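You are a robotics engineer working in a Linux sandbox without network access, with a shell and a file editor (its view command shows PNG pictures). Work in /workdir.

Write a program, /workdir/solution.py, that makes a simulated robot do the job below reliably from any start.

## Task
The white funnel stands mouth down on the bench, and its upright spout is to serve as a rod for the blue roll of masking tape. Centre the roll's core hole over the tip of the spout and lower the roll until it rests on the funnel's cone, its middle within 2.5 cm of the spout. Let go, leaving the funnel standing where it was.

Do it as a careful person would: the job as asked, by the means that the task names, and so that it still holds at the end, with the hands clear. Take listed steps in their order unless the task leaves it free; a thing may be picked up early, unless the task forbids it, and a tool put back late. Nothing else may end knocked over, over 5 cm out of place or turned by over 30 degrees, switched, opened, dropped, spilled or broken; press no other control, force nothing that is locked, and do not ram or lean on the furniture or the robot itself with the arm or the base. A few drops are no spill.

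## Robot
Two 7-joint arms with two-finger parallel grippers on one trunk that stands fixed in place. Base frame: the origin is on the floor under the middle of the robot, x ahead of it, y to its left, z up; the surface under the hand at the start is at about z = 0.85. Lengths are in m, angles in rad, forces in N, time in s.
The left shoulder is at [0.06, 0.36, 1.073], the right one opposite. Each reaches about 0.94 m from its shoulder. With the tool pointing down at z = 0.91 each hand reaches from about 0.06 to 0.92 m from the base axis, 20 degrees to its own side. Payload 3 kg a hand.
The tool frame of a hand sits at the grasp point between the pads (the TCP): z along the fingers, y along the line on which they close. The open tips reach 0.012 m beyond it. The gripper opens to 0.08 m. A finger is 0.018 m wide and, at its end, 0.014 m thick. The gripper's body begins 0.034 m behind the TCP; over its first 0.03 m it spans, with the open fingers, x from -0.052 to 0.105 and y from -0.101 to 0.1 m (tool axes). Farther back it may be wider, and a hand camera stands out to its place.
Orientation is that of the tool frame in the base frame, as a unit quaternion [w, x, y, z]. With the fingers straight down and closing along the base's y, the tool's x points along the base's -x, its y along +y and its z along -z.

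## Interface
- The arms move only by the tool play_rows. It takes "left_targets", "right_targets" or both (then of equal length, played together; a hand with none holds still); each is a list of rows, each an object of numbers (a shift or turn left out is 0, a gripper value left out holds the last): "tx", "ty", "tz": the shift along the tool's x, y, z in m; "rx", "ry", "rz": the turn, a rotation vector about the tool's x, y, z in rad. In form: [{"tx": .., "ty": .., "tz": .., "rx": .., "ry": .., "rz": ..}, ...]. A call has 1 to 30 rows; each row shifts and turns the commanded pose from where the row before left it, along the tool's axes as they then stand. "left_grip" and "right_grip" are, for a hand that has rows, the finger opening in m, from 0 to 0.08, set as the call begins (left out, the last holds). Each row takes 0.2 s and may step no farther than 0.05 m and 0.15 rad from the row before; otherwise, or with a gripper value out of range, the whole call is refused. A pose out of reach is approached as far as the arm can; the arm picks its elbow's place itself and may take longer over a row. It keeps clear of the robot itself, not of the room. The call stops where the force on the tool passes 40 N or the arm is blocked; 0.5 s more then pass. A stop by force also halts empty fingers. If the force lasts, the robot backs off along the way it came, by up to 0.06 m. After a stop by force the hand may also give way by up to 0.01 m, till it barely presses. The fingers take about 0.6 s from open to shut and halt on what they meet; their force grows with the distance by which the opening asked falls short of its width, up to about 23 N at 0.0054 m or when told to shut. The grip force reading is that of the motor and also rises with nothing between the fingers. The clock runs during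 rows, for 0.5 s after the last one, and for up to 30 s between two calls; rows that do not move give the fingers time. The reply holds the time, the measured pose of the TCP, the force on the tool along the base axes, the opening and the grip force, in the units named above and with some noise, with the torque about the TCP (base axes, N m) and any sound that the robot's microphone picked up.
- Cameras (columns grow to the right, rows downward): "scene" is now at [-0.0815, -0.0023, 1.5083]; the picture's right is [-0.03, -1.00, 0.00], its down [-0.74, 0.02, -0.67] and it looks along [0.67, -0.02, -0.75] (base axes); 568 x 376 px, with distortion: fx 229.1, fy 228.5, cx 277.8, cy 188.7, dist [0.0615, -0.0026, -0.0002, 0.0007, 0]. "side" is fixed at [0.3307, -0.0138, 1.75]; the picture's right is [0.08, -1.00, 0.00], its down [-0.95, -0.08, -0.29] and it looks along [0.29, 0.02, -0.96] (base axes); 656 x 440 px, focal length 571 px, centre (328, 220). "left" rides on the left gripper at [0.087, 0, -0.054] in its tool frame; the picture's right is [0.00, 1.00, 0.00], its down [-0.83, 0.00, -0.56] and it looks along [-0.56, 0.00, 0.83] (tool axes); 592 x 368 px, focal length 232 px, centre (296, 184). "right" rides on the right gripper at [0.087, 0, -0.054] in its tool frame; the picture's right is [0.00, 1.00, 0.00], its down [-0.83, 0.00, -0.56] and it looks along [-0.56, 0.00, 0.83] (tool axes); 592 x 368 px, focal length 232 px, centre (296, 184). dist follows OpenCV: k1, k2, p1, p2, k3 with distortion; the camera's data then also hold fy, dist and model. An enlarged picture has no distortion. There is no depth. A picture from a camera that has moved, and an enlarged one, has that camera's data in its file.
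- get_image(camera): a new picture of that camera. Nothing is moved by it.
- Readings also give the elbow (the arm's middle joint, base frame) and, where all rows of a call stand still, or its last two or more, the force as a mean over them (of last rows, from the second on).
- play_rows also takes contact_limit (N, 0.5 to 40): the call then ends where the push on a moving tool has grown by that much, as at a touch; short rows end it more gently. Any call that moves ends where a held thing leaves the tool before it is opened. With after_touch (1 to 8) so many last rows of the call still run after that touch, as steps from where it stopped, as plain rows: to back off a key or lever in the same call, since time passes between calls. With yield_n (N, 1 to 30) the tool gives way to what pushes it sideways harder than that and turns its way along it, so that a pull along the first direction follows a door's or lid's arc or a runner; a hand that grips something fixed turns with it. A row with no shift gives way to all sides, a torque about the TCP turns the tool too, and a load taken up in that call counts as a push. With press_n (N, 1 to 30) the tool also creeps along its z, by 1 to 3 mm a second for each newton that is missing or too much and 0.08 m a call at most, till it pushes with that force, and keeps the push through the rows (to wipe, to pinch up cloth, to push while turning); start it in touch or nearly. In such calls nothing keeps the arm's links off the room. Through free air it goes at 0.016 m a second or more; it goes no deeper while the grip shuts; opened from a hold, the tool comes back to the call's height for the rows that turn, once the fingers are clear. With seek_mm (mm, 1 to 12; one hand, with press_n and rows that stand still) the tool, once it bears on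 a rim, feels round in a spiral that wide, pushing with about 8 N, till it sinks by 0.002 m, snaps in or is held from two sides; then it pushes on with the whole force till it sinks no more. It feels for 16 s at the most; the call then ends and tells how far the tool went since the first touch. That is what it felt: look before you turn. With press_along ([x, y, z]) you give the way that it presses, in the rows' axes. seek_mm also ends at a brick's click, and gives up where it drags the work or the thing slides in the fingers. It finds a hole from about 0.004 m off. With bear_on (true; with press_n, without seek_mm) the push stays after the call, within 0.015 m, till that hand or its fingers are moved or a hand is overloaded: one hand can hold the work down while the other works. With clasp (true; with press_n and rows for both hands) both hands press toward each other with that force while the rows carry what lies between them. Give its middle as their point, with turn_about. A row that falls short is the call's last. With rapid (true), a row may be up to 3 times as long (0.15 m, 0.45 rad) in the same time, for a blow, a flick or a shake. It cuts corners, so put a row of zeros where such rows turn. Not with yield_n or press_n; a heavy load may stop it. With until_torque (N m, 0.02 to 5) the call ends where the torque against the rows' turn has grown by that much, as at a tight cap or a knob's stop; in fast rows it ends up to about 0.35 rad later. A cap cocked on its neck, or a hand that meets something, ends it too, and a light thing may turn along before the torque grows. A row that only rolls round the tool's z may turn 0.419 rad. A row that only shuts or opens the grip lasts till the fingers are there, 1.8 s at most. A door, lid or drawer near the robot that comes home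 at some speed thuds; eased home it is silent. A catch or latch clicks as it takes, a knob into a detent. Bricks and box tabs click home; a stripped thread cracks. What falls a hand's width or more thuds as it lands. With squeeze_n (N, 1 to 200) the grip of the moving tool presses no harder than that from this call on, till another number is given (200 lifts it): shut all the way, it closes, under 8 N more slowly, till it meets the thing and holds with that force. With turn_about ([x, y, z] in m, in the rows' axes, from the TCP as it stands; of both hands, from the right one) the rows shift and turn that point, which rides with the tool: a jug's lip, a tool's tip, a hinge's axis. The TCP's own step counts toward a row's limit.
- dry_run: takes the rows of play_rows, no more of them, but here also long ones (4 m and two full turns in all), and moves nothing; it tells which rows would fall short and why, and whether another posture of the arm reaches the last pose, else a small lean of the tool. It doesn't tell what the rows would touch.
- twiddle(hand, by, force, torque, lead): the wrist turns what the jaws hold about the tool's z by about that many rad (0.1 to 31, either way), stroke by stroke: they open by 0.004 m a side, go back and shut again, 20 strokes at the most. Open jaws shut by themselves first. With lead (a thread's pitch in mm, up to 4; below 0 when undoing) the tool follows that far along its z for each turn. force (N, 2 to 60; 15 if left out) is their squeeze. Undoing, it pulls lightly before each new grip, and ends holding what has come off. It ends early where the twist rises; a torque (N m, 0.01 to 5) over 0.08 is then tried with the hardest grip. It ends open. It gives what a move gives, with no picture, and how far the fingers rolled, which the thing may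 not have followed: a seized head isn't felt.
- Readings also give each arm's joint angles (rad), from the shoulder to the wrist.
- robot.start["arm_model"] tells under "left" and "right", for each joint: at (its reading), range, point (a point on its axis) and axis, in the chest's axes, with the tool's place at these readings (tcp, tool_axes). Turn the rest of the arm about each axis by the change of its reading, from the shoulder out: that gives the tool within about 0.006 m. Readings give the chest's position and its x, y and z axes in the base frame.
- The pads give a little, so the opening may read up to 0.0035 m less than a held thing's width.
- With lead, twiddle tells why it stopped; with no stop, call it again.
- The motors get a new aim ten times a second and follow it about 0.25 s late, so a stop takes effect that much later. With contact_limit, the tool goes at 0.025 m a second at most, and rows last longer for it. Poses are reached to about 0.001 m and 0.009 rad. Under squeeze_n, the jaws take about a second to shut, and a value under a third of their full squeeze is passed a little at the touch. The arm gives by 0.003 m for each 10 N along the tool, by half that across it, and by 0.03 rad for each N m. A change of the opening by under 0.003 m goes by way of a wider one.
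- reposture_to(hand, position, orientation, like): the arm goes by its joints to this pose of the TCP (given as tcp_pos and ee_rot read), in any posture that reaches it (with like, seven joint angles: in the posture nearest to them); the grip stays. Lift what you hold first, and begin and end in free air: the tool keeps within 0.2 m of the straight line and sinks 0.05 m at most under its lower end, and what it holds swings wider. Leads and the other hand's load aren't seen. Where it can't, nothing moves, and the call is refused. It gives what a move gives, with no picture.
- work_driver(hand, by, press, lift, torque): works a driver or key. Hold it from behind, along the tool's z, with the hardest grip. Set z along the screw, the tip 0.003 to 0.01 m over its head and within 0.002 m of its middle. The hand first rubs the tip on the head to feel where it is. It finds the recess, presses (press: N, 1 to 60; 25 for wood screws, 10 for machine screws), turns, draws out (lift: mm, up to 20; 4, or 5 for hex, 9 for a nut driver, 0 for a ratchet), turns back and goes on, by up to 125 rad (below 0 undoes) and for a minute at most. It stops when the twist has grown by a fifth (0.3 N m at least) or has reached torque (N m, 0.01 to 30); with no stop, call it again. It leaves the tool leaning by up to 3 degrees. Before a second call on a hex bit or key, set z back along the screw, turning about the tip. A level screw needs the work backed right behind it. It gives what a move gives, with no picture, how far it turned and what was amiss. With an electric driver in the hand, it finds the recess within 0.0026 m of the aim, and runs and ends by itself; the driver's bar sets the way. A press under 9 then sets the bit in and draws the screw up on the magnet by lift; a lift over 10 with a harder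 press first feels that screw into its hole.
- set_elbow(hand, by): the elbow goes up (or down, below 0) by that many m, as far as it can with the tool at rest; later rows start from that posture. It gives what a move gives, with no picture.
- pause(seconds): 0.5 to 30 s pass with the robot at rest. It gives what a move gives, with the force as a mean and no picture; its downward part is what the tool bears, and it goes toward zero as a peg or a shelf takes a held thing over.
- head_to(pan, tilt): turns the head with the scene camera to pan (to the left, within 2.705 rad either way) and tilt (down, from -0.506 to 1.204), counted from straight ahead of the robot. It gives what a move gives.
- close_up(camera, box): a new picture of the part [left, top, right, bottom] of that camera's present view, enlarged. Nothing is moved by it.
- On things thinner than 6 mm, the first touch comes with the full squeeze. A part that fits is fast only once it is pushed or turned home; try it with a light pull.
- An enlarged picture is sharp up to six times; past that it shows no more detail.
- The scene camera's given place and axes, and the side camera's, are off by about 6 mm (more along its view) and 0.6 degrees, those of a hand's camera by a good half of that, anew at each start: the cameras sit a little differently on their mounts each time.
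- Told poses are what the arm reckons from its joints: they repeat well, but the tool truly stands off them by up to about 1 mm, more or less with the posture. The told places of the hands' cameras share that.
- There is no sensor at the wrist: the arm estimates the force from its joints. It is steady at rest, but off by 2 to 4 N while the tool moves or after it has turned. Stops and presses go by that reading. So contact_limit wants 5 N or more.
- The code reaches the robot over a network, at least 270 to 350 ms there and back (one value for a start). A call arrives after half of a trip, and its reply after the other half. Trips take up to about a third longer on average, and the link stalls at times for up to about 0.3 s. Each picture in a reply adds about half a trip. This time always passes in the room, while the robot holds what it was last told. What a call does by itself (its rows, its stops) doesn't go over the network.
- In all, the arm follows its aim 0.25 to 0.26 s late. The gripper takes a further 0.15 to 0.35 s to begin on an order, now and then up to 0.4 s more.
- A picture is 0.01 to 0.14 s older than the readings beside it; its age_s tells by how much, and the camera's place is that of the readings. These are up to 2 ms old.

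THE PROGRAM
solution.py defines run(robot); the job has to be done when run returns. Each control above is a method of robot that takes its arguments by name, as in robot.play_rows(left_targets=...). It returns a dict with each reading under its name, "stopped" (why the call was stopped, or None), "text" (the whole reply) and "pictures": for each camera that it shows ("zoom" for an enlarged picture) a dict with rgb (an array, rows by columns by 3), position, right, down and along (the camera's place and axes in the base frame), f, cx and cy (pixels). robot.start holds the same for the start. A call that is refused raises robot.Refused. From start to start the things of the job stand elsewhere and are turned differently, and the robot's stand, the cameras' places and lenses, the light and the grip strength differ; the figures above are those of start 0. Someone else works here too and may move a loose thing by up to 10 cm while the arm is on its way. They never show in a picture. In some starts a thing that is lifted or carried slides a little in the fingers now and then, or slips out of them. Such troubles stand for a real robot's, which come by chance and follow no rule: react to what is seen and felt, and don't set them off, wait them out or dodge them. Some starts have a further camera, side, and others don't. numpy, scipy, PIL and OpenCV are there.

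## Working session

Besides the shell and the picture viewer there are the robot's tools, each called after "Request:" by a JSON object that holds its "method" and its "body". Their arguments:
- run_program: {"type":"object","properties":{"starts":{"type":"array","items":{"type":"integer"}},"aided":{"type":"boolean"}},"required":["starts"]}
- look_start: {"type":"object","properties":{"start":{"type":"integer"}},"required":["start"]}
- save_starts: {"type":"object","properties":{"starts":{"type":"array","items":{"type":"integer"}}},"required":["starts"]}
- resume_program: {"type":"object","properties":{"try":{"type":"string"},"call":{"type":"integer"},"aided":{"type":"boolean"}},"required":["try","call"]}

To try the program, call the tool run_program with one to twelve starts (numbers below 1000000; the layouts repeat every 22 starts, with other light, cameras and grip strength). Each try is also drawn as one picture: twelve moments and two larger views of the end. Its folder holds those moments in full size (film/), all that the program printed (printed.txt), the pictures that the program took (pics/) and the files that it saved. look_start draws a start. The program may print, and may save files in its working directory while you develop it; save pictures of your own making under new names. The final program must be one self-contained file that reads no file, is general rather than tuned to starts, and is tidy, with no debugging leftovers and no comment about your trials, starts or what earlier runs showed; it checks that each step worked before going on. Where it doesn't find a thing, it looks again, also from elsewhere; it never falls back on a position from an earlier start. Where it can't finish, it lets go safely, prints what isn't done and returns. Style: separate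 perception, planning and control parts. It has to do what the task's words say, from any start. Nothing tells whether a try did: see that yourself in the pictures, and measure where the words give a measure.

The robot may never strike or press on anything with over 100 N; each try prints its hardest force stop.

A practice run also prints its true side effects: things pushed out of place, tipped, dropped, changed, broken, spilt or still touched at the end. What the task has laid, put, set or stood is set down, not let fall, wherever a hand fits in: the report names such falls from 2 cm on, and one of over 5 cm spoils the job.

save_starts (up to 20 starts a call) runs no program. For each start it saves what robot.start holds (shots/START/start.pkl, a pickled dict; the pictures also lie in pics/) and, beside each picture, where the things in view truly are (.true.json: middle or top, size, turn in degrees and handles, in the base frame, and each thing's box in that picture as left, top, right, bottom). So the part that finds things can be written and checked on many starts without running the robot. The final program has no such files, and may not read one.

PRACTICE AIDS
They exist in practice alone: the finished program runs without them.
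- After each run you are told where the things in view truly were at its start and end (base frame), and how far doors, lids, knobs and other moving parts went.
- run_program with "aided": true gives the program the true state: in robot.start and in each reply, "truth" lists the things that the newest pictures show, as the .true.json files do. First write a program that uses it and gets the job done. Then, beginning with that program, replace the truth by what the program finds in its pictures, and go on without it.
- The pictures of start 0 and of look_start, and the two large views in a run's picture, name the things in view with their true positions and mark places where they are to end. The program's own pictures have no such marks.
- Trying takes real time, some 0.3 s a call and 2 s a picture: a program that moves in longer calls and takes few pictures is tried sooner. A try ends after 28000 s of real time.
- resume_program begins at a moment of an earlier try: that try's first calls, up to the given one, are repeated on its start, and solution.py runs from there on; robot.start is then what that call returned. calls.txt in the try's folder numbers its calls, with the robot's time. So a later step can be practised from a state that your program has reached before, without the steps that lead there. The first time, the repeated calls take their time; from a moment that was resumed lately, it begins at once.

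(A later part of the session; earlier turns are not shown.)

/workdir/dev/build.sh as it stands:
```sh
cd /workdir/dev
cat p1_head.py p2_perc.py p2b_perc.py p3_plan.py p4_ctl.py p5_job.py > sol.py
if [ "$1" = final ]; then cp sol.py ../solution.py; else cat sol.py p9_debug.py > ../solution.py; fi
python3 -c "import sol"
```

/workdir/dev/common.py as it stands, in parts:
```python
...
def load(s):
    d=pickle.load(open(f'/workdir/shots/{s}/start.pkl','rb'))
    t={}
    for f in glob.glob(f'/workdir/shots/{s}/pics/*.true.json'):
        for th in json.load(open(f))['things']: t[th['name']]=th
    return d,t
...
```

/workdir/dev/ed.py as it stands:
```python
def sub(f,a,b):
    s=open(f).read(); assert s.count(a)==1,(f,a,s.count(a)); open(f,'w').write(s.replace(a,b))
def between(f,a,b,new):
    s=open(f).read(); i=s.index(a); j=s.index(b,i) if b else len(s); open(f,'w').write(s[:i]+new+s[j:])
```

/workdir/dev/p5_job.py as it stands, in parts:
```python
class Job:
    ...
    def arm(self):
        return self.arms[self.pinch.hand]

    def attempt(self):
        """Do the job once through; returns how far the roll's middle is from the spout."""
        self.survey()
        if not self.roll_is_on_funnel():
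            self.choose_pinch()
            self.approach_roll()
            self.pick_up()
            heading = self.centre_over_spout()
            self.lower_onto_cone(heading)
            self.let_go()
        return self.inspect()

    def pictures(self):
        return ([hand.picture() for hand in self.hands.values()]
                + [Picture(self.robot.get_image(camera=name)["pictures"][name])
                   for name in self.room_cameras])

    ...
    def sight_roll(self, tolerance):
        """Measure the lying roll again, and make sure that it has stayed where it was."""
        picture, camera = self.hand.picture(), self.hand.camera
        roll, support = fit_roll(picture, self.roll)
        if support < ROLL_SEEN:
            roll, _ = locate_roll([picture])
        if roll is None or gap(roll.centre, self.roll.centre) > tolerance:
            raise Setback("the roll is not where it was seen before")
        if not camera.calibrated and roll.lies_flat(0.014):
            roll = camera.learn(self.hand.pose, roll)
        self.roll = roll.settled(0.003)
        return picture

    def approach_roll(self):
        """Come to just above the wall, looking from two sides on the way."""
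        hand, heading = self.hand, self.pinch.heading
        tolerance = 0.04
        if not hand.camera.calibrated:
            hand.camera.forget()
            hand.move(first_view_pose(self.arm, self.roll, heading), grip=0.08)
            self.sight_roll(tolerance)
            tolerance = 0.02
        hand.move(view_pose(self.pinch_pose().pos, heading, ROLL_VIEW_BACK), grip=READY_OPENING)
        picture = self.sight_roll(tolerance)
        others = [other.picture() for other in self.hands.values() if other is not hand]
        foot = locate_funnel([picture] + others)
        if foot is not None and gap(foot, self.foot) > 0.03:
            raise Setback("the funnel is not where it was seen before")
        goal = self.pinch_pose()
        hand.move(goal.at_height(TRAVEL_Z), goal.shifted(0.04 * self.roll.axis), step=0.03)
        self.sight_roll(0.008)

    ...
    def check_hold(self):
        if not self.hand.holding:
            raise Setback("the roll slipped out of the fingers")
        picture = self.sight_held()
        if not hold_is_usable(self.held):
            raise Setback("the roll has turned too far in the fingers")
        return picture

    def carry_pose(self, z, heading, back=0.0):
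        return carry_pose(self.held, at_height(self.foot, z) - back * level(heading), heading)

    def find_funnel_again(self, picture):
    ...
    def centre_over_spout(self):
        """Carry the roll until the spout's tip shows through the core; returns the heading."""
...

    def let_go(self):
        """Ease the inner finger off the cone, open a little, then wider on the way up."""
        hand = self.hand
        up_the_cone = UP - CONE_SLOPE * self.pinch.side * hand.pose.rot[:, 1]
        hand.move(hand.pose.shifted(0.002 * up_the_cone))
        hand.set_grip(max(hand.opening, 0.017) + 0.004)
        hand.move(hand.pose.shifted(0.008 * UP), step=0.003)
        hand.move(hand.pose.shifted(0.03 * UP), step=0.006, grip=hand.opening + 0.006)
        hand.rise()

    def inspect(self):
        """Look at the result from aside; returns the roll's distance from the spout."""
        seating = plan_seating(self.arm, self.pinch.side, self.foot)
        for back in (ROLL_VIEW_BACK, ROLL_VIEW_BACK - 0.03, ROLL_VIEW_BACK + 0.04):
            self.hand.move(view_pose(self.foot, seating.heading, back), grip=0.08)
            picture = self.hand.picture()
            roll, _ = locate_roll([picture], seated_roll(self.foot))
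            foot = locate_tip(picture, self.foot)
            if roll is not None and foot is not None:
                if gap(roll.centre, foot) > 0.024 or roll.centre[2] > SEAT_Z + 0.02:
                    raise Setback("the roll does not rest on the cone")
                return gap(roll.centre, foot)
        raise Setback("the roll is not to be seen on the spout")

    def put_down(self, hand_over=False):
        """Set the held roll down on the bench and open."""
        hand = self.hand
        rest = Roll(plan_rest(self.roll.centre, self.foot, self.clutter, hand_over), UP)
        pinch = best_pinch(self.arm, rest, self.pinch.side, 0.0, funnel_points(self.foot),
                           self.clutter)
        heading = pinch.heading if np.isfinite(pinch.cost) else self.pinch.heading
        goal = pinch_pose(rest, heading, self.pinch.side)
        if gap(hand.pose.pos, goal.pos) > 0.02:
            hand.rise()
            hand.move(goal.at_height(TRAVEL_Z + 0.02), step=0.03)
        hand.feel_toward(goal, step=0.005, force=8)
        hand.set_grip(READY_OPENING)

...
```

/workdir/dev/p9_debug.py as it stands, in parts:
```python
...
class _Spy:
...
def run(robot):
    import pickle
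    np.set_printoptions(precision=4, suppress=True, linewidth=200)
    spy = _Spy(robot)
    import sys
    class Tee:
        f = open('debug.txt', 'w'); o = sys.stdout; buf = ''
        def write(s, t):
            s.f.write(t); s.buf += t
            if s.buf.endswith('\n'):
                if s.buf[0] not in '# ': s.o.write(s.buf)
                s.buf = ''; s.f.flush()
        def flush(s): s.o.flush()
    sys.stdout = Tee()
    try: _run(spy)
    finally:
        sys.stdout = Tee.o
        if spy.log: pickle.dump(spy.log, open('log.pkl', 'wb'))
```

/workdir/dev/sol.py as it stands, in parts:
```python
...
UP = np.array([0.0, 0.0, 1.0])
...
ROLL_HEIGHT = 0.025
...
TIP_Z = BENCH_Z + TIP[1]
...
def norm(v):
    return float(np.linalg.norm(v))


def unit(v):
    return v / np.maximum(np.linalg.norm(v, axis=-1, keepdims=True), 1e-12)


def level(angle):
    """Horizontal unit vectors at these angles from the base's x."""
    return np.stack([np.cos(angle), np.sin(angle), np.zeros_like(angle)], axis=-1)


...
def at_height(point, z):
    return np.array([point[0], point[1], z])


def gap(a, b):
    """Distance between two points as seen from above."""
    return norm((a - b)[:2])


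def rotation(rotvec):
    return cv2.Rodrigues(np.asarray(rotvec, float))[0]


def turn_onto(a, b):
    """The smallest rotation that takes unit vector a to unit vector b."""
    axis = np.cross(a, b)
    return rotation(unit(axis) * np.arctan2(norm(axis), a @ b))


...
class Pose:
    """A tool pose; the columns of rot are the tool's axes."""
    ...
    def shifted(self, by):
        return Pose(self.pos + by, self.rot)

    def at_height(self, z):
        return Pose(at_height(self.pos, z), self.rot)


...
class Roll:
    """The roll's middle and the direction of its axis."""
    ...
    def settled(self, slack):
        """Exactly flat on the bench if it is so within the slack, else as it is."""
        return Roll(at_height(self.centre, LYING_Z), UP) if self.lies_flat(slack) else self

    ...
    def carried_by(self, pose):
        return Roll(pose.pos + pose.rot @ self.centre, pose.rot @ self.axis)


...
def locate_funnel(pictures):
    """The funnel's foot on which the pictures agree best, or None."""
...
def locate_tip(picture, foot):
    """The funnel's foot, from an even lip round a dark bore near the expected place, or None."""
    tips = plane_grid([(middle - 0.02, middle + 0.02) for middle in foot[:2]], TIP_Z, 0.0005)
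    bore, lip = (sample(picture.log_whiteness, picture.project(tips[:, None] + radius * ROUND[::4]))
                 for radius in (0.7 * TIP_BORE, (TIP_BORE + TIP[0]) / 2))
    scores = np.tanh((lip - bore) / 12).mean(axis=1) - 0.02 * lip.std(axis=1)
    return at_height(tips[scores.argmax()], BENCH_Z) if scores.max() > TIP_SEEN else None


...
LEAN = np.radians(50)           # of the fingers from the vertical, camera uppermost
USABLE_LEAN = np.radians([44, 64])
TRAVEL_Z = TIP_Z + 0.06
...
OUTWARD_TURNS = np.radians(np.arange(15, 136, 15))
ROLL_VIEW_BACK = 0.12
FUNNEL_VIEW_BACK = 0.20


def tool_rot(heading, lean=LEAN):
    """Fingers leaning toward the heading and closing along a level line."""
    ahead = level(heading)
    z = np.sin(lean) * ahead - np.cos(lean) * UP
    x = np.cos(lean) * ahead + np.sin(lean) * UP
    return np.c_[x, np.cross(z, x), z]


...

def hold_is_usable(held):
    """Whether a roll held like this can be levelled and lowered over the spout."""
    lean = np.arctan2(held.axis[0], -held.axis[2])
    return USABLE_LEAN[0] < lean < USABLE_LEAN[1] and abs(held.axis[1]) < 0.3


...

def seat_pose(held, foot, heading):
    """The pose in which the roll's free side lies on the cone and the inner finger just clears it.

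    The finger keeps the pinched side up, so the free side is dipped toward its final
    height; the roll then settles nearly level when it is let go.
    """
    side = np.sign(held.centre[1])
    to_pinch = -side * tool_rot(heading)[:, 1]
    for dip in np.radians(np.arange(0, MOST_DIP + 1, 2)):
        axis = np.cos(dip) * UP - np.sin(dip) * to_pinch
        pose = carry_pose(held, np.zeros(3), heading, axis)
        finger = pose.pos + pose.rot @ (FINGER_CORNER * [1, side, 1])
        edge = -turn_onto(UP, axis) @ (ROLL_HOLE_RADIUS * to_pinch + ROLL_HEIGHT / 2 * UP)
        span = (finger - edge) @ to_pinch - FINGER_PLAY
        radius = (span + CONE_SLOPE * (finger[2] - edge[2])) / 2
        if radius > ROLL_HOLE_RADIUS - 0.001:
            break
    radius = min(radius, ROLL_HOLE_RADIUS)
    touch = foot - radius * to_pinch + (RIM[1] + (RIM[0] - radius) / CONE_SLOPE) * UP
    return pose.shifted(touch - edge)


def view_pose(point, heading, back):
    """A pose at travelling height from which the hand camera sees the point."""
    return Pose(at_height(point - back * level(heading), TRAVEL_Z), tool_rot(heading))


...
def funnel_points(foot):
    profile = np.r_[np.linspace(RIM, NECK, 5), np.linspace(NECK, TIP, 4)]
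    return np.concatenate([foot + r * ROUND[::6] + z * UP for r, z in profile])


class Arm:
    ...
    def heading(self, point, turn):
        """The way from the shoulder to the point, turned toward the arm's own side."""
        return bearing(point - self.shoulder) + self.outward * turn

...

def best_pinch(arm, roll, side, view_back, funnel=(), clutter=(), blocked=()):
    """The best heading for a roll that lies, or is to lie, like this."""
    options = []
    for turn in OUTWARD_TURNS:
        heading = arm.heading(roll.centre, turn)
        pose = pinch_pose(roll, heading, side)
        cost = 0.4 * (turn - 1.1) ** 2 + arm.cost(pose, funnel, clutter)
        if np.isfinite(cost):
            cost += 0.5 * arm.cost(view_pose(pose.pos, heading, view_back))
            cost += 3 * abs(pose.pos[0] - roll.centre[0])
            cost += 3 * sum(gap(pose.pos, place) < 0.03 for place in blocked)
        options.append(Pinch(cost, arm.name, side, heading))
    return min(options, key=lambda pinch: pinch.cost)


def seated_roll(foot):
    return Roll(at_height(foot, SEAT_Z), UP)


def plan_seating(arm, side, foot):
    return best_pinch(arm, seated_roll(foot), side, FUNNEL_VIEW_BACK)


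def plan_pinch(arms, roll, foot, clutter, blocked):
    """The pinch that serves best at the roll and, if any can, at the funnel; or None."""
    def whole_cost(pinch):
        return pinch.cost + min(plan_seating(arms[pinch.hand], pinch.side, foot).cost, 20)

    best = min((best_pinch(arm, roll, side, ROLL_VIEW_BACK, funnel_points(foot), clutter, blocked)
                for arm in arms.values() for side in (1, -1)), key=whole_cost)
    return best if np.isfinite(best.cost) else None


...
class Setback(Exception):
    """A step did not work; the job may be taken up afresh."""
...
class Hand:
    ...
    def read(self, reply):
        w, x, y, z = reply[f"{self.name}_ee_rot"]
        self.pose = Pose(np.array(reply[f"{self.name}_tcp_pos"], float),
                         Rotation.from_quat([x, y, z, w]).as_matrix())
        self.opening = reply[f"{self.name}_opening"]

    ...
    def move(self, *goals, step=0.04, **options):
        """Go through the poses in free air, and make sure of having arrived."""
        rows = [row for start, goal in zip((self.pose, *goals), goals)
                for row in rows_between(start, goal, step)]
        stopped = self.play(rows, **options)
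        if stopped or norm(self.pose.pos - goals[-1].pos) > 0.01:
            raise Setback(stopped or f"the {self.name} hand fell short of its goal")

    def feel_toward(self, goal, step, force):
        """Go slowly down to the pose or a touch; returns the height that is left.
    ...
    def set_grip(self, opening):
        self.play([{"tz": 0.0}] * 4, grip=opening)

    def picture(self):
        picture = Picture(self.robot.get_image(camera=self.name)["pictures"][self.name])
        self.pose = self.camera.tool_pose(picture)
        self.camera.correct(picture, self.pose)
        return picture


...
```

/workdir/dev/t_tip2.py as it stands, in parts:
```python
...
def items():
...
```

```bash
cd /workdir/dev && mkdir -p bak && cp p*.py bak/ && python3 - <<'E'
from ed import *
between('p3_plan.py','def hold_is_usable','def seat_pose','''def levelled_axis(held):
    """The direction in the tool that can be set upright and is nearest to the held roll's axis."""
    lean = np.arctan2(held.axis[0], -held.axis[2])
    return rotation([0.0, lean - np.clip(lean, *USABLE_LEAN), 0.0]) @ held.axis


def hold_is_usable(held):
    """Whether a roll held like this can be brought level enough to go over the spout."""
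    return norm(levelled_axis(held) - held.axis) < 0.2 and abs(held.axis[1]) < 0.3


def carry_pose(held, centre, heading, axis=UP):
    """The pose that gives the held roll this middle and, as nearly as it can, this axis."""
    rot = tool_rot(heading)
    rot = turn_onto(rot @ levelled_axis(held), axis) @ rot
    return Pose(centre - rot @ held.centre, rot)


def peek_pose(held, eye, foot, heading):
    """The travelling pose in which the camera at eye sees the spout's tip through the core."""
    pose = carry_pose(held, at_height(foot, TRAVEL_Z), heading)
    past_finger = at_height(foot, TRAVEL_Z) + 0.008 * level(heading)
    sight = past_finger - (pose.pos + pose.rot @ eye)
    seen = past_finger + sight * (TIP_Z - TRAVEL_Z) / sight[2]
    return pose.shifted(at_height(foot, TIP_Z) - seen)


def aside_pose(held, foot, heading):
    """A travelling pose over the bench in which the held roll does not hide the funnel."""
    ways = -level(heading + np.sign(held.centre[1]) * np.radians(np.arange(-30, 106, 15)))
    way = ways[np.abs(ways[:, 0]).argmin()]
    return carry_pose(held, at_height(foot, TRAVEL_Z) + 0.2 * way, heading)


''')
sub('p3_plan.py','''ROLL_VIEW_BACK = 0.12
FUNNEL_VIEW_BACK = 0.20
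''','')
sub('p3_plan.py','USABLE_LEAN = np.radians([44, 64])','USABLE_LEAN = np.radians([46, 62])')
sub('p3_plan.py','def view_pose(point, heading, back):','def view_pose(point, heading, back=0.12):')
sub('p3_plan.py','def best_pinch(arm, roll, side, view_back, funnel','def best_pinch(arm, roll, side, funnel')
sub('p3_plan.py','view_pose(pose.pos, heading, view_back)','view_pose(pose.pos, heading)')
sub('p3_plan.py','seated_roll(foot), side, FUNNEL_VIEW_BACK)','seated_roll(foot), side)')
sub('p3_plan.py','side, ROLL_VIEW_BACK, funnel_points','side, funnel_points')
sub('p2b_perc.py','(middle - 0.02, middle + 0.02) for middle in foot','(middle - 0.025, middle + 0.025) for middle in foot')
sub('p5_job.py','heading, ROLL_VIEW_BACK), grip=READY','heading), grip=READY')
sub('p5_job.py','(ROLL_VIEW_BACK, ROLL_VIEW_BACK - 0.03, ROLL_VIEW_BACK + 0.04)','(0.12, 0.09, 0.16)')
sub('p5_job.py','''self.pinch.side, 0.0, funnel_points(self.foot),
                           self.clutter)''','''self.pinch.side, funnel_points(self.foot), self.clutter)''')
between('p5_job.py','    def carry_pose','    def let_go','''    def find_funnel_again(self, unless_within):
        """Look with all cameras; returns whether the funnel stands somewhere else than thought."""
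        foot = locate_funnel(self.pictures())
        moved = foot is not None and unless_within < gap(foot, self.foot) < 0.2
        if moved:
            self.foot = foot
        return moved

    def sight_tip(self):
        """Whether the spout's tip shows in the held roll's core; refines the funnel's place."""
        foot = locate_tip(self.check_hold(), self.foot)
        if foot is not None:
            self.foot = foot
        return foot is not None

    def carry_to_spout(self):
        """Carry the roll until the spout's tip shows through the core; returns the heading."""
        hand = self.hand
        for _ in range(3):
            seating = plan_seating(self.arm, self.pinch.side, self.foot)
            if not np.isfinite(seating.cost):
                self.put_down(hand_over=True)
                raise Setback(f"the funnel is beyond the {hand.name} hand's reach")
            hand.move(peek_pose(self.held, hand.camera.place, self.foot, seating.heading), step=0.03)
            if self.sight_tip():
                return seating.heading
            hand.move(aside_pose(self.held, self.foot, seating.heading), step=0.03)
            self.check_hold()
            self.find_funnel_again(unless_within=0.0)
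        raise Setback("the spout's tip does not show through the core")

    def thread_onto_spout(self, heading):
        """Centre the core over the tip, and lower the roll until the tip stands out of it."""
        centred, threaded = (carry_pose(self.held, at_height(self.foot, TIP_Z + dz), heading)
                             for dz in (1.5 * ROLL_HEIGHT, -ROLL_HEIGHT))
        self.hand.move(centred, step=0.015)
        if self.hand.feel_toward(threaded, step=0.005, force=7) > 0.015:
            raise Setback("something stopped the roll at the spout's tip")
        if not self.sight_tip():
            raise Setback("the spout has not come up through the core")

    def lower_onto_cone(self, heading):
        hand = self.hand
        hand.move(seat_pose(self.held, self.foot, heading).shifted(0.015 * UP), step=0.006)
        self.check_hold()
        past_seat = 0.003
        goal = seat_pose(self.held, self.foot, heading).shifted(-past_seat * UP)
        if hand.feel_toward(goal, step=0.0012, force=5) > past_seat + 0.008:
            raise Setback("something stopped the roll above the cone")

''')
sub('p5_job.py','''            heading = self.centre_over_spout()
''','''            heading = self.carry_to_spout()
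            self.thread_onto_spout(heading)
''')
sub('p5_job.py','''        picture = self.sight_roll(tolerance)
        others = [other.picture() for other in self.hands.values() if other is not hand]
        foot = locate_funnel([picture] + others)
        if foot is not None and gap(foot, self.foot) > 0.03:
''','''        self.sight_roll(tolerance)
        if self.find_funnel_again(unless_within=0.035):
''')
sub('p5_job.py','''        self.roll = roll.settled(0.003)
        return picture
''','''        self.roll = roll.settled(0.003)
''')
E
sh build.sh; python3 - <<'E'
from sol import *
np.set_printoptions(precision=3,suppress=True)
for lean in (35,50,70):
    h=Roll(np.array([-.004,.046,.006]),np.array([np.sin(np.radians(lean)),0,-np.cos(np.radians(lean))]))
    a=levelled_axis(h); print(lean,np.degrees(np.arctan2(a[0],-a[2])),hold_is_usable(h))
foot=np.array([.6,0,.85]); eye=np.array([.087,0,-.054]); ax=np.array([[0,1,0],[-.83,0,-.56],[-.56,0,.83]])
def px(pose,p):
    l=ax@(pose.rot.T@(p-pose.pos)-eye); return np.round(232*l[:2]/l[2]+[296,184])
for side in (1,-1):
    h=Roll(np.array([-.004,side*.046,.006]),np.array([.766,0,-.643]))
    p=peek_pose(h,eye,foot,0.); print('peek',side,h.carried_by(p).centre-foot,px(p,at_height(foot,TIP_Z)))
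    for hd in np.radians([-120,-90,-45,0,45,90,120]):
        p=aside_pose(h,foot,hd); print(side,round(np.degrees(hd)),h.carried_by(p).centre-foot,px(p,foot))
E
```

```text
35 46.0 True
50 50.0 True
70 62.0 True
peek 1 [-0.005  0.025  0.185] [400. 261.]
1 -120 [0.    0.2   0.185] [258. 132.]
1 -90 [0.    0.2   0.185] [328. 115.]
1 -45 [-0.052  0.193  0.185] [400. 132.]
1 0 [ 0.    -0.2    0.185] [168. 261.]
1 45 [-0.    -0.2    0.185] [226. 152.]
1 90 [ 0.    -0.2    0.185] [328. 115.]
1 120 [ 0.    -0.2    0.185] [400. 132.]
peek -1 [-0.005 -0.025  0.185] [192. 261.]
-1 -120 [0.    0.2   0.185] [192. 132.]
-1 -90 [0.    0.2   0.185] [264. 115.]
-1 -45 [-0.     0.2    0.185] [366. 152.]
-1 0 [0.    0.2   0.185] [424. 261.]
-1 45 [-0.052 -0.193  0.185] [192. 132.]
-1 90 [ 0.    -0.2    0.185] [264. 115.]
-1 120 [ 0.    -0.2    0.185] [334. 132.]
```

```bash
cd /workdir/dev && python3 - <<'E'
from ed import *
sub('p3_plan.py','TRAVEL_Z) + 0.2 * way','TRAVEL_Z) + 0.23 * way')
sub('p9_debug.py','''    spy = _Spy(robot)
''','''    spy = _Spy(robot)
    _faults(spy)
''')
E
cat > mkfault.py <<'E'
import sys,numpy as np
from common import load
plan=eval(sys.argv[1]) if len(sys.argv)>1 else {}
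keys={}
for s,f in plan.items():
    d,_=load(s); keys[tuple(np.round(d['pictures']['scene']['position'],4).tolist())]=f
open('p8_fault.py','w').write(f'''

_FAULTS = {keys!r}
'''+open('fault_body.py').read())
E
cat > fault_body.py <<'E'
def _once(owner, name, fn):
    orig = getattr(owner, name)
    def g(*a, **k):
        setattr(owner, name, orig); return fn(orig, *a, **k)
    setattr(owner, name, g)
def _drop(j):
    j.hand.set_grip(0.04); j.hand.set_grip(0); j.check_hold()
def _faults(spy):
    f = _FAULTS.get(tuple(np.round(spy.start['pictures']['scene']['position'], 4).tolist()))
    if f is None: return
    print('FAULT', f)
    kind, *arg = f if isinstance(f, tuple) else (f,)
    spy.start = dict(spy.start); spy.start['pictures'] = {k: v for k, v in spy.start['pictures'].items() if k != 'side'}
    if kind == 'foot':
        def fn(o, j): j.foot = j.foot + [*arg, 0]; return o(j)
        _once(Job, 'carry_to_spout', fn)
    if kind == 'blind':
        def fn(o, j):
            for k, v in enumerate(o(j)):
                if k >= arg[0]: yield v
        _once(Job, 'views', fn)
    if kind == 'handover':
        def fn(o, j): j.put_down(hand_over=True); raise Setback('forced hand-over')
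        _once(Job, 'carry_to_spout', fn)
    if kind == 'droppeek':
        _once(Job, 'thread_onto_spout', lambda o, j, h: _drop(j))
    if kind == 'dropthread':
        _once(Job, 'lower_onto_cone', lambda o, j, h: _drop(j))
    if kind == 'dropnear':
        def fn(o, j):
            h = plan_seating(j.arm, j.pinch.side, j.foot).heading
            c = j.foot + arg[0] * unit(at_height(j.roll.centre - j.foot, 0))
            j.hand.move(carry_pose(j.held, at_height(c, TRAVEL_Z), h)); _drop(j)
        _once(Job, 'carry_to_spout', fn)
    if kind == 'dropat':
        def fn(o, j):
            j.hand.move(carry_pose(j.held, np.array([*arg[:2], TRAVEL_Z]), j.pinch.heading), carry_pose(j.held, np.array(arg), j.pinch.heading)); _drop(j)
        _once(Job, 'carry_to_spout', fn)
E
cat > build.sh <<'E'
cd /workdir/dev
cat p1_head.py p2_perc.py p2b_perc.py p3_plan.py p4_ctl.py p5_job.py > sol.py
if [ "$1" = final ]; then cp sol.py ../solution.py; else python3 mkfault.py "${1:-dict()}"; cat sol.py p8_fault.py p9_debug.py > ../solution.py; fi
python3 -c "import sol"
E
sh build.sh "{24:('foot',0.05,0.06),25:('foot',-0.03,-0.08),26:('blind',3),27:('blind',2),28:'handover',29:'droppeek',30:'dropthread',31:('dropnear',0.08),32:('dropnear',0.06),33:('dropnear',0.1),34:('foot',0.0,0.035),35:'droppeek'}"
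```

```text
(no output)
```

Request:
{"method": "run_program", "body": {"starts": [24,25,26,27,28,29,30,31,32,33,34,35], "aided": true}}

```text
start 24: the program ran to its end; ended at 77 s after 43 calls; force stops 0; side effects: none; picture: runs/013_start24/film.png
truly, at the start (base frame, m): masking tape middle [0.562, 0.217, 0.862], turned 43.0 degrees; funnel middle [0.628, -0.08, 0.912], turned -102.0 degrees
truly, at the end (base frame, m): masking tape middle [0.629, -0.073, 0.896], turned 13.0 degrees; funnel middle [0.626, -0.082, 0.912], turned -103.0 degrees; sanding block middle [0.845, 0.075, 0.865], turned -18.0 degrees; cured resin cover middle [0.83, 0.22, 0.858], turned -101.0 degrees
truly, parts that move: top drawer unit drawer slides from 0 (shut) to 375 (open) mm: 0 at the start, 0 to 0 on the way, 0 at the end; second drawer unit drawer slides from 0 (shut) to 375 (open) mm: 0 at the start, 0 to 0 on the way, 0 at the end
FAULT ('foot', 0.05, 0.06)
Done: the roll rests on the cone, 1 mm from the spout.

start 25: the program ran to its end; ended at 122 s after 64 calls; force stops 0; side effects: none; picture: runs/013_start25/film.png
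truly, at the start (base frame, m): masking tape middle [0.667, 0.162, 0.862], turned 5.0 degrees; funnel middle [0.67, -0.176, 0.912], turned 10.0 degrees; cured resin cover middle [0.83, 0.17, 0.858], turned -101.0 degrees
truly, at the end (base frame, m): masking tape middle [0.66, -0.176, 0.896], turned -30.0 degrees; funnel middle [0.67, -0.174, 0.912], turned 11.0 degrees; sanding block middle [0.845, 0.025, 0.865], turned -18.0 degrees; support scrap middle [0.925, -0.203, 0.865], turned -90.0 degrees; support scrap middle [0.925, -0.257, 0.865], turned -75.0 degrees; scrap tub middle [0.95, -0.23, 0.88], turned -90.0 degrees
truly, parts that move: top drawer unit drawer slides from 0 (shut) to 375 (open) mm: 0 at the start, 0 to 0 on the way, 0 at the end; second drawer unit drawer slides from 0 (shut) to 375 (open) mm: 0 at the start, 0 to 0 on the way, 0 at the end; third drawer unit drawer slides from 0 (shut) to 375 (open) mm: 0 at the start, 0 to 0 on the way, 0 at the end
FAULT ('foot', -0.03, -0.08)
Setback: the left hand fell short of its goal.
Done: the roll rests on the cone, 1 mm from the spout.

start 26: the program ran to its end; ended at 92 s after 54 calls; force stops 0; side effects: none; picture: runs/013_start26/film.png
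truly, at the start (base frame, m): masking tape middle [0.593, 0.149, 0.862], turned -135.0 degrees; funnel middle [0.709, -0.138, 0.912], turned -159.0 degrees; cured resin cover middle [0.83, 0.22, 0.858], turned -101.0 degrees
truly, at the end (base frame, m): masking tape middle [0.72, -0.129, 0.895], turned -160.0 degrees; funnel middle [0.711, -0.132, 0.912], turned -160.0 degrees; sanding block middle [0.845, 0.075, 0.865], turned -18.0 degrees; support scrap middle [0.925, -0.153, 0.865], turned -90.0 degrees; support scrap middle [0.925, -0.207, 0.865], turned -75.0 degrees; scrap tub middle [0.95, -0.18, 0.88], turned -90.0 degrees; sponge middle [0.97, -0.02, 0.866]; cured resin cover middle [0.83, 0.22, 0.858], turned -101.0 degrees; support scrap middle [0.975, -0.153, 0.865], turned -60.0 degrees; support scrap middle [0.975, -0.207, 0.865], turned -45.0 degrees
truly, parts that move: top drawer unit drawer slides from 0 (shut) to 375 (open) mm: 0 at the start, 0 to 0 on the way, 0 at the end; second drawer unit drawer slides from 0 (shut) to 375 (open) mm: 0 at the start, 0 to 0 on the way, 0 at the end
FAULT ('blind', 3)
Done: the roll rests on the cone, 1 mm from the spout.

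start 27: the program ran to its end; ended at 78 s after 48 calls; force stops 0; side effects: none; picture: runs/013_start27/film.png
truly, at the start (base frame, m): masking tape middle [0.664, 0.071, 0.862], turned -74.0 degrees; funnel middle [0.649, -0.088, 0.912], turned -4.0 degrees; cured resin cover middle [0.83, 0.17, 0.858], turned -101.0 degrees; resin bracket middle [0.845, 0.34, 0.87], turned -114.0 degrees
truly, at the end (base frame, m): masking tape middle [0.639, -0.091, 0.896], turned -94.0 degrees; funnel middle [0.645, -0.094, 0.912], turned -8.0 degrees; sanding block middle [0.845, 0.025, 0.865], turned -18.0 degrees; cured resin cover middle [0.83, 0.17, 0.858], turned -101.0 degrees
truly, parts that move: top drawer unit drawer slides from 0 (shut) to 375 (open) mm: 0 at the start, 0 to 0 on the way, 0 at the end; second drawer unit drawer slides from 0 (shut) to 375 (open) mm: 0 at the start, 0 to 0 on the way, 0 at the end
FAULT ('blind', 2)
Done: the roll rests on the cone, 4 mm from the spout.

start 28: the program ran to its end; ended at 115 s after 61 calls; force stops 0; side effects: none; picture: runs/013_start28/film.png
truly, at the start (base frame, m): masking tape middle [0.627, 0.2, 0.862], turned -155.0 degrees; funnel middle [0.642, -0.431, 0.912], turned -94.0 degrees; sanding block middle [0.795, 0.125, 0.865], turned -18.0 degrees; cured resin cover middle [0.78, 0.27, 0.858], turned -101.0 degrees
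truly, at the end (base frame, m): masking tape middle [0.638, -0.421, 0.896], turned 124.0 degrees; funnel middle [0.637, -0.433, 0.912], turned -91.0 degrees; microfibre cloth middle [0.852, -0.382, 0.853], its own corners [[0.732, -0.259, 0.853], [0.727, -0.493, 0.854], [0.964, -0.5, 0.853], [0.969, -0.266, 0.853]], 100% lying open; support scrap middle [0.875, -0.157, 0.865], turned -75.0 degrees; scrap tub middle [0.9, -0.13, 0.88], turned -90.0 degrees; support scrap middle [0.875, -0.103, 0.865], turned -90.0 degrees; support scrap middle [0.925, -0.157, 0.865], turned -45.0 degrees; worn build platform middle [0.82, -0.63, 0.895], turned -90.0 degrees; support scrap middle [0.925, -0.103, 0.865], turned -60.0 degrees
truly, parts that move: top drawer unit drawer slides from 0 (shut) to 375 (open) mm: 0 at the start, 0 to 0 on the way, 0 at the end; second drawer unit drawer slides from 0 (shut) to 375 (open) mm: 0 at the start, 0 to 0 on the way, 0 at the end
FAULT handover
Setback: forced hand-over.
Done: the roll rests on the cone, 2 mm from the spout.

start 29: the program ran to its end; ended at 50 s after 31 calls; force stops 0; side effects: masking tape was dropped, not set down; picture: runs/013_start29/film.png
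truly, at the start (base frame, m): masking tape middle [0.68, 0.093, 0.862], turned -61.0 degrees; funnel middle [0.627, -0.115, 0.912], turned -87.0 degrees; cured resin cover middle [0.88, 0.22, 0.858], turned -101.0 degrees
truly, at the end (base frame, m): masking tape middle [0.622, -0.09, 0.896], turned -56.0 degrees; funnel middle [0.62, -0.105, 0.912], turned -87.0 degrees
truly, parts that move: top drawer unit drawer slides from 0 (shut) to 375 (open) mm: 0 at the start, 0 to 0 on the way, 0 at the end; second drawer unit drawer slides from 0 (shut) to 375 (open) mm: 0 at the start, 0 to 0 on the way, 0 at the end
FAULT droppeek
Setback: the roll slipped out of the fingers.
Done: the roll rests on the cone, 7 mm from the spout.

start 30: the program ran to its end; ended at 60 s after 35 calls; force stops 0; side effects: masking tape was dropped, not set down; picture: runs/013_start30/film.png
truly, at the start (base frame, m): masking tape middle [0.561, 0.0, 0.862], turned -61.0 degrees; funnel middle [0.614, -0.263, 0.912], turned 90.0 degrees; cured resin cover middle [0.78, 0.22, 0.858], turned -101.0 degrees; sanding block middle [0.795, 0.075, 0.865], turned -18.0 degrees
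truly, at the end (base frame, m): masking tape middle [0.614, -0.274, 0.895], turned -91.0 degrees; funnel middle [0.613, -0.264, 0.912], turned 90.0 degrees; scrap tub middle [0.9, -0.18, 0.88], turned -90.0 degrees; sanding block middle [0.795, 0.075, 0.865], turned -18.0 degrees; support scrap middle [0.925, -0.207, 0.865], turned -45.0 degrees; support scrap middle [0.925, -0.153, 0.865], turned -60.0 degrees; microfibre cloth middle [0.852, -0.432, 0.853], its own corners [[0.732, -0.309, 0.853], [0.727, -0.543, 0.854], [0.964, -0.55, 0.853], [0.969, -0.316, 0.853]], 100% lying open
truly, parts that move: top drawer unit drawer slides from 0 (shut) to 375 (open) mm: 0 at the start, 0 to 0 on the way, 0 at the end; second drawer unit drawer slides from 0 (shut) to 375 (open) mm: 0 at the start, 0 to 0 on the way, 0 at the end
FAULT dropthread
Setback: the roll slipped out of the fingers.
Done: the roll rests on the cone, 1 mm from the spout.

start 31: the program ran to its end; ended at 99 s after 59 calls; force stops 0; side effects: funnel was pushed out of place; picture: runs/013_start31/film.png
truly, at the start (base frame, m): masking tape middle [0.671, 0.151, 0.862], turned 19.0 degrees; funnel middle [0.804, -0.095, 0.912], turned -179.0 degrees; resin bracket middle [0.845, 0.39, 0.87], turned -114.0 degrees; cured resin cover middle [0.83, 0.22, 0.858], turned -101.0 degrees; steel drip tray middle [0.885, 0.48, 0.86], turned -90.0 degrees; resin gear middle [0.845, 0.57, 0.867], turned -90.0 degrees; sanding block middle [0.845, 0.075, 0.865], turned -18.0 degrees
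truly, at the end (base frame, m): masking tape middle [0.837, -0.266, 0.896], turned 4.0 degrees; funnel middle [0.833, -0.272, 0.912], turned -124.0 degrees; support scrap middle [0.929, -0.208, 0.865], turned -76.0 degrees; support scrap middle [0.93, -0.153, 0.865], turned -91.0 degrees; scrap tub middle [0.957, -0.182, 0.88], turned -92.0 degrees; support scrap middle [0.98, -0.209, 0.865], turned -47.0 degrees; support scrap middle [0.98, -0.154, 0.865], turned -61.0 degrees; sponge middle [0.97, -0.02, 0.866]; sanding block middle [0.845, 0.075, 0.865], turned -18.0 degrees; microfibre cloth middle [0.902, -0.432, 0.853], its own corners [[0.789, -0.31, 0.855], [0.778, -0.543, 0.854], [1.014, -0.55, 0.853], [1.018, -0.316, 0.853]], 100% lying open; glue stick cap middle [1.12, -0.01, 0.933], turned -90.0 degrees; glue stick middle [1.12, -0.01, 0.896], turned -90.0 degrees
truly, parts that move: top drawer unit drawer slides from 0 (shut) to 375 (open) mm: 0 at the start, 0 to 0 on the way, 0 at the end; second drawer unit drawer slides from 0 (shut) to 375 (open) mm: 0 at the start, 0 to 0 on the way, 0 at the end
FAULT ('dropnear', 0.08)
Setback: the roll slipped out of the fingers.
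Done: the roll rests on the cone, 2 mm from the spout.

start 32: the program ran to its end; ended at 63 s after 35 calls; force stops 0; side effects: masking tape tipped; masking tape was dropped, not set down; picture: runs/013_start32/film.png
truly, at the start (base frame, m): masking tape middle [0.514, 0.204, 0.862], turned 120.0 degrees; funnel middle [0.637, -0.408, 0.912], turned 77.0 degrees; sanding block middle [0.795, 0.075, 0.865], turned -18.0 degrees; cured resin cover middle [0.78, 0.22, 0.858], turned -101.0 degrees; sponge middle [0.92, -0.02, 0.866]; resin bracket middle [0.795, 0.39, 0.87], turned -114.0 degrees
truly, at the end (base frame, m): masking tape middle [0.616, -0.336, 0.906], turned 11.0 degrees; funnel middle [0.637, -0.408, 0.912], turned 77.0 degrees
truly, parts that move: top drawer unit drawer slides from 0 (shut) to 375 (open) mm: 0 at the start, 0 to 0 on the way, 0 at the end; second drawer unit drawer slides from 0 (shut) to 375 (open) mm: 0 at the start, 0 to 0 on the way, 0 at the end
FAULT ('dropnear', 0.06)
Setback: the roll slipped out of the fingers.
Not done: the roll is not known to rest on the funnel (neither hand can get at the roll where it lies).

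start 33: the program ran to its end; ended at 105 s after 59 calls; force stops 0; side effects: funnel was pushed out of place; picture: runs/013_start33/film.png
truly, at the start (base frame, m): masking tape middle [0.551, 0.293, 0.862], turned -157.0 degrees; funnel middle [0.534, -0.424, 0.912], turned -113.0 degrees; cured resin cover middle [0.78, 0.22, 0.858], turned -101.0 degrees; sanding block middle [0.795, 0.075, 0.865], turned -18.0 degrees; resin bracket middle [0.795, 0.39, 0.87], turned -114.0 degrees
truly, at the end (base frame, m): masking tape middle [0.523, -0.486, 0.895], turned 112.0 degrees; funnel middle [0.52, -0.497, 0.912], turned -98.0 degrees; microfibre cloth middle [0.852, -0.432, 0.853], its own corners [[0.732, -0.309, 0.853], [0.727, -0.543, 0.854], [0.964, -0.55, 0.853], [0.969, -0.316, 0.853]], 100% lying open; support scrap middle [0.875, -0.207, 0.865], turned -75.0 degrees
truly, parts that move: top drawer unit drawer slides from 0 (shut) to 375 (open) mm: 0 at the start, 0 to 0 on the way, 0 at the end; second drawer unit drawer slides from 0 (shut) to 375 (open) mm: 0 at the start, 0 to 0 on the way, 0 at the end
FAULT ('dropnear', 0.1)
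Setback: the roll slipped out of the fingers.
Done: the roll rests on the cone, 2 mm from the spout.

start 34: the program ran to its end; ended at 125 s after 64 calls; force stops 0; side effects: none; picture: runs/013_start34/film.png
truly, at the start (base frame, m): masking tape middle [0.56, 0.092, 0.862], turned 25.0 degrees; funnel middle [0.533, -0.263, 0.912], turned 60.0 degrees; cured resin cover middle [0.78, 0.17, 0.858], turned -101.0 degrees; resin bracket middle [0.795, 0.34, 0.87], turned -114.0 degrees; sanding block middle [0.795, 0.025, 0.865], turned -18.0 degrees; steel drip tray middle [0.835, 0.43, 0.86], turned -90.0 degrees
truly, at the end (base frame, m): masking tape middle [0.528, -0.276, 0.895], turned -1.0 degrees; funnel middle [0.534, -0.267, 0.912], turned 59.0 degrees
truly, parts that move: top drawer unit drawer slides from 0 (shut) to 375 (open) mm: 0 at the start, 0 to 0 on the way, 0 at the end; second drawer unit drawer slides from 0 (shut) to 375 (open) mm: 0 at the start, 0 to 0 on the way, 0 at the end
FAULT ('foot', 0.0, 0.035)
Setback: the left hand fell short of its goal.
Done: the roll rests on the cone, 0 mm from the spout.

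start 35: the program ran to its end; ended at 56 s after 31 calls; force stops 0; side effects: masking tape was dropped, not set down; picture: runs/013_start35/film.png
truly, at the start (base frame, m): masking tape middle [0.704, 0.095, 0.862], turned -112.0 degrees; funnel middle [0.681, -0.414, 0.912], turned -107.0 degrees; cured resin cover middle [0.88, 0.17, 0.858], turned -101.0 degrees
truly, at the end (base frame, m): masking tape middle [0.674, -0.404, 0.896], turned -167.0 degrees; funnel middle [0.668, -0.406, 0.912], turned -107.0 degrees; scrap tub middle [1.0, -0.23, 0.88], turned -90.0 degrees; microfibre cloth middle [0.952, -0.482, 0.853], its own corners [[0.832, -0.359, 0.853], [0.827, -0.593, 0.854], [1.064, -0.6, 0.853], [1.069, -0.366, 0.853]], 100% lying open; support scrap middle [1.025, -0.257, 0.865], turned -45.0 degrees; sanding block middle [0.895, 0.025, 0.865], turned -18.0 degrees
truly, parts that move: top drawer unit drawer slides from 0 (shut) to 375 (open) mm: 0 at the start, 0 to 0 on the way, 0 at the end; second drawer unit drawer slides from 0 (shut) to 375 (open) mm: 0 at the start, 0 to 0 on the way, 0 at the end
FAULT droppeek
Setback: the roll slipped out of the fingers.
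Done: the roll rests on the cone, 7 mm from the spout.
```

```bash
cd /workdir/dev && cat > fun_err.py <<'E'
import sys,glob,re,numpy as np
for d in sorted(glob.glob(f'/workdir/runs/{sys.argv[1]}_start*'),key=lambda d:int(d.split('start')[1])):
    o=[];F=None
    for l in open(d+'/debug.txt'):
        m=re.search(r'FUNNEL \[(.*?)\]',l)
        if m: F=np.array(m[1].split(),float)
        m=re.match(r'  locate_(funnel|tip) (.*)',l)
        if m: o.append(m[1][0]+('--' if 'None' in m[2] else str(round(1000*np.linalg.norm((np.array(m[2].strip()[1:-1].split(),float)-F)[:2])))))
    print(d.split('/')[-1],*o)
E
python3 fun_err.py 013; cd ../runs; sed -E 's/ q \[[^]]*\]//' 013_start32/debug.txt | cut -c1-220 | tail -16;  sed -E 's/ q \[[^]]*\]//' 013_start34/debug.txt | cut -c1-220 | sed -n 30,44p
```

```text
013_start24 f2 f1 t-- f2 t2 t1 t1
013_start25 f3 f3 t-- f3 f4 t1 t1 t1
013_start26 f2 f1 t1 t1 t1
013_start27 f3 f0 t0 t0 t1
013_start28 f7 f21 f21 f18 t1 t1 t1
013_start29 f2 f1 t2 f3 t1
013_start30 f3 f0 t1 t1 f10 t1
013_start31 f7 f5 f1 f1 t1 t1 t0
013_start32 f5 f12 f1
013_start33 f5 f-- f0 f1 t1 t1 t1
013_start34 f3 f5 t-- f5 f6 t1 t1 t1
013_start35 f5 f7 t1 f-- t1
#25 right t=48.8 rows=4 [0.582, -0.3781, 1.0393] F [3.6, -1.3, 1.7] o 0.0799 0.0  TAPE [0.616, -0.336, 0.906] tilt 90 FUNNEL [ 0.6348 -0.4177  0.912 ] tilt 0  
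#26 get_image {'camera': 'left'}  TAPE [0.616, -0.336, 0.906] tilt 90 FUNNEL [ 0.6348 -0.4177  0.912 ] tilt 0
#27 get_image {'camera': 'right'}  TAPE [0.616, -0.336, 0.906] tilt 90 FUNNEL [ 0.6348 -0.4177  0.912 ] tilt 0
#28 get_image {'camera': 'scene'}  TAPE [0.616, -0.336, 0.906] tilt 90 FUNNEL [ 0.6348 -0.4177  0.912 ] tilt 0
  locate_roll None
  locate_funnel [ 0.6353 -0.417   0.85  ]
#29 head_to {'pan': 0.0, 'tilt': 0.75}  TAPE [0.616, -0.336, 0.906] tilt 90 FUNNEL [ 0.6348 -0.4177  0.912 ] tilt 0
#30 left t=54.7 rows=1 [0.3995, 0.4195, 1.3729] F [-1.1, -0.3, -1.1] o 0.0799 0.1  TAPE [0.616, -0.336, 0.906] tilt 90 FUNNEL [ 0.6348 -0.4177  0.912 ] tilt 0  
#31 right t=58.2 rows=13 [0.4007, -0.4195, 1.3733] F [2.9, 2.2, -1.7] o 0.0799 0.0  TAPE [0.616, -0.336, 0.906] tilt 90 FUNNEL [ 0.6348 -0.4177  0.912 ] tilt 0  
#32 get_image {'camera': 'left'}  TAPE [0.616, -0.336, 0.906] tilt 90 FUNNEL [ 0.6348 -0.4177  0.912 ] tilt 0
#33 get_image {'camera': 'right'}  TAPE [0.616, -0.336, 0.906] tilt 90 FUNNEL [ 0.6348 -0.4177  0.912 ] tilt 0
#34 get_image {'camera': 'scene'}  TAPE [0.616, -0.336, 0.906] tilt 90 FUNNEL [ 0.6348 -0.4177  0.912 ] tilt 0
  locate_roll (array([ 0.6133, -0.3423,  0.9124]), 89)
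  plan_pinch None
#35 right t=62.5 rows=4 [0.4009, -0.4196, 1.3733] F [2.6, 1.6, -2.0] o 0.0799 0.0  TAPE [0.616, -0.336, 0.906] tilt 90 FUNNEL [ 0.6348 -0.4177  0.912 ] tilt 0  
Not done: the roll is not known to rest on the funnel (neither hand can get at the roll where it lies).
#21 get_image {'camera': 'left'}  TAPE [0.56, 0.092, 1.039] tilt 0 FUNNEL [ 0.528  -0.2717  0.912 ] tilt 0
  sight_held [0.5601 0.0911 1.0375] in tool [-0.004   0.0454  0.0072] [ 0.7608 -0.0023 -0.6489]
#22 left t=39.8 rows=12 [0.5087, -0.164, 1.0428] F [0.1, 0.2, -2.0] o 0.0186 37.2  TAPE [0.519, -0.209, 1.036] tilt 0 FUNNEL [ 0.528  -0.2717  0.912 ] tilt 0  
#23 get_image {'camera': 'left'}  TAPE [0.519, -0.209, 1.036] tilt 0 FUNNEL [ 0.528  -0.2717  0.912 ] tilt 0
  sight_held [ 0.5184 -0.2103  1.0352] in tool [-0.004   0.0454  0.0072] [ 0.7627 -0.0014 -0.6468]
  locate_tip None
#24 left t=43.7 rows=11 [0.4913, -0.3675, 1.0426] F [-0.5, -1.0, -1.1] o 0.0185 37.3  TAPE [0.501, -0.412, 1.036] tilt 0 FUNNEL [ 0.528  -0.2717  0.912 ] tilt 0  
Setback: the left hand fell short of its goal.
#25 left t=48.4 rows=19 [0.5337, 0.1297, 1.0532] F [1.3, -2.6, -1.5] o 0.0186 37.3  TAPE [0.561, 0.092, 1.047] tilt 0 FUNNEL [ 0.528  -0.2717  0.912 ] tilt 0  
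#26 left t=55.3 rows=30 [0.5347, 0.1302, 0.909] F [-0.8, 0.9, -0.4] o 0.0186 37.6  TAPE [0.561, 0.093, 0.902] tilt 0 FUNNEL [ 0.528  -0.2717  0.912 ] tilt 0  
#27 left t=58.0 rows=9 [0.5347, 0.13, 0.87] F [0.9, 0.8, 0.1] o 0.0186 37.0  TAPE [0.561, 0.092, 0.863] tilt 0 FUNNEL [ 0.528  -0.2717  0.912 ] tilt 0  
#28 left t=60.2 rows=4 [0.5348, 0.1301, 0.8697] F [1.2, 0.5, 0.2] o 0.0416 0.1  TAPE [0.562, 0.092, 0.862] tilt 0 FUNNEL [ 0.528  -0.2717  0.912 ] tilt 0  
#29 left t=63.3 rows=11 [0.534, 0.1298, 1.0358] F [-1.0, 0.1, -4.2] o 0.0416 0.1  TAPE [0.562, 0.092, 0.862] tilt 0 FUNNEL [ 0.528  -0.2717  0.912 ] tilt 0  
#30 left t=65.5 rows=4 [0.534, 0.1299, 1.0356] F [-0.6, 0.1, -3.5] o 0.0797 0.0  TAPE [0.562, 0.092, 0.862] tilt 0 FUNNEL [ 0.528  -0.2717  0.912 ] tilt 0  
#31 get_image {'camera': 'left'}  TAPE [0.562, 0.092, 0.862] tilt 0 FUNNEL [ 0.528  -0.2717  0.912 ] tilt 0
```

View /workdir/runs/013_start32/film.png

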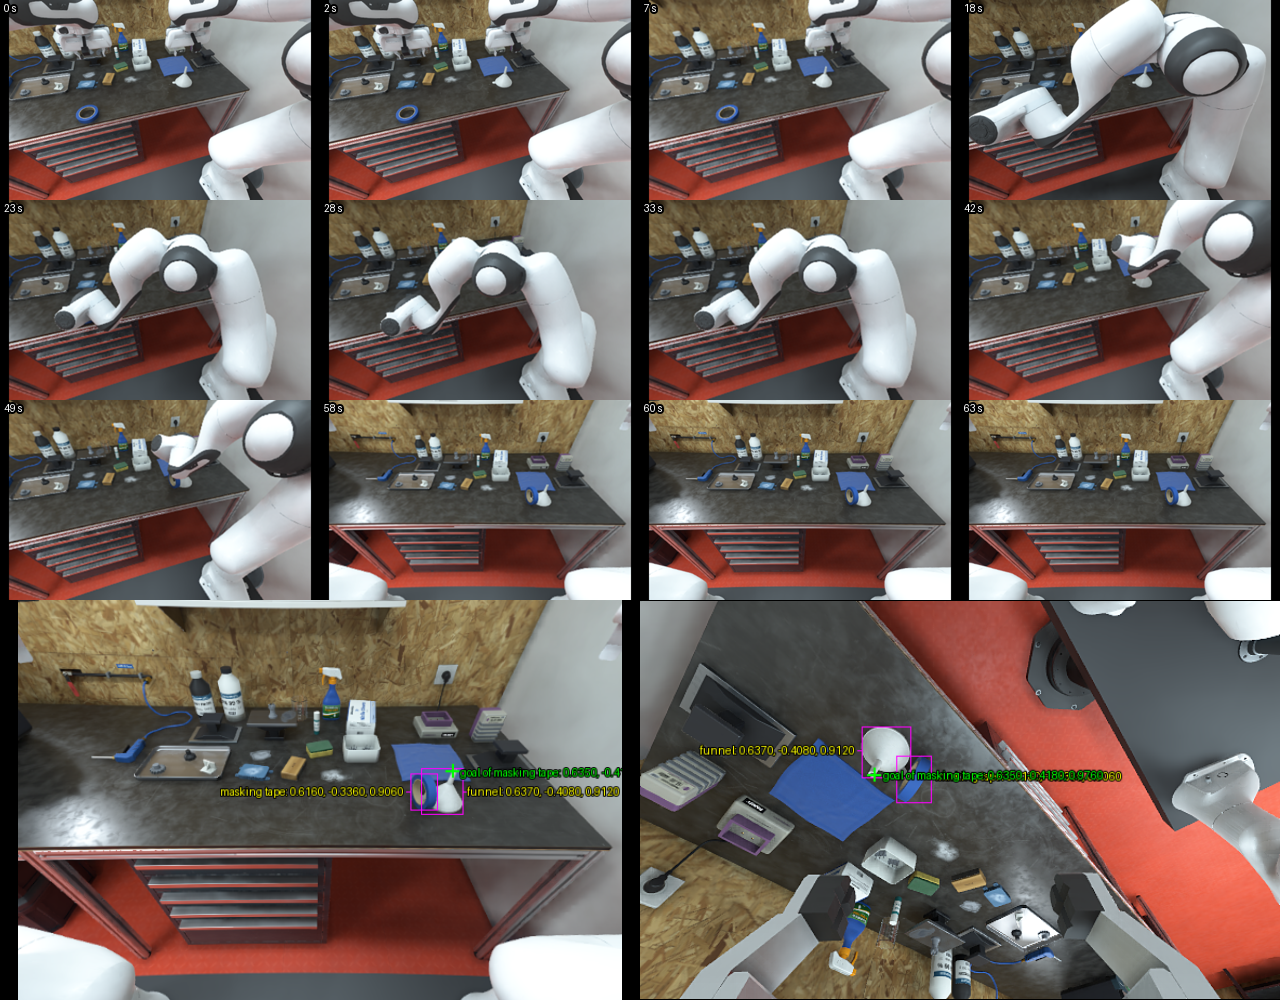

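```bash
cd /workdir/dev && python3 - <<'E'
from ed import *
between('p3_plan.py','def aside_pose','def seat_pose','''def aside_pose(arm, held, foot, heading):
    """A travelling pose along the bench from the funnel, which leaves the funnel in view."""
    def cost(pose):
        behind_roll = np.sign(held.centre[1]) * (foot - pose.pos) @ pose.rot[:, 1] > 0.15
        return arm.cost(pose) + 2 * behind_roll

    return min((carry_pose(held, at_height(foot, TRAVEL_Z) + [0.0, dy, 0.0], heading)
                for dy in (0.23, -0.23)), key=cost)


''')
sub('p5_job.py','aside_pose(self.held, self.foot, seating.heading)','aside_pose(self.arm, self.held, self.foot, seating.heading)')
E
sh build.sh "{25:('foot',-0.03,-0.08),34:('foot',0.0,0.035)}"
```

```text
(no output)
```

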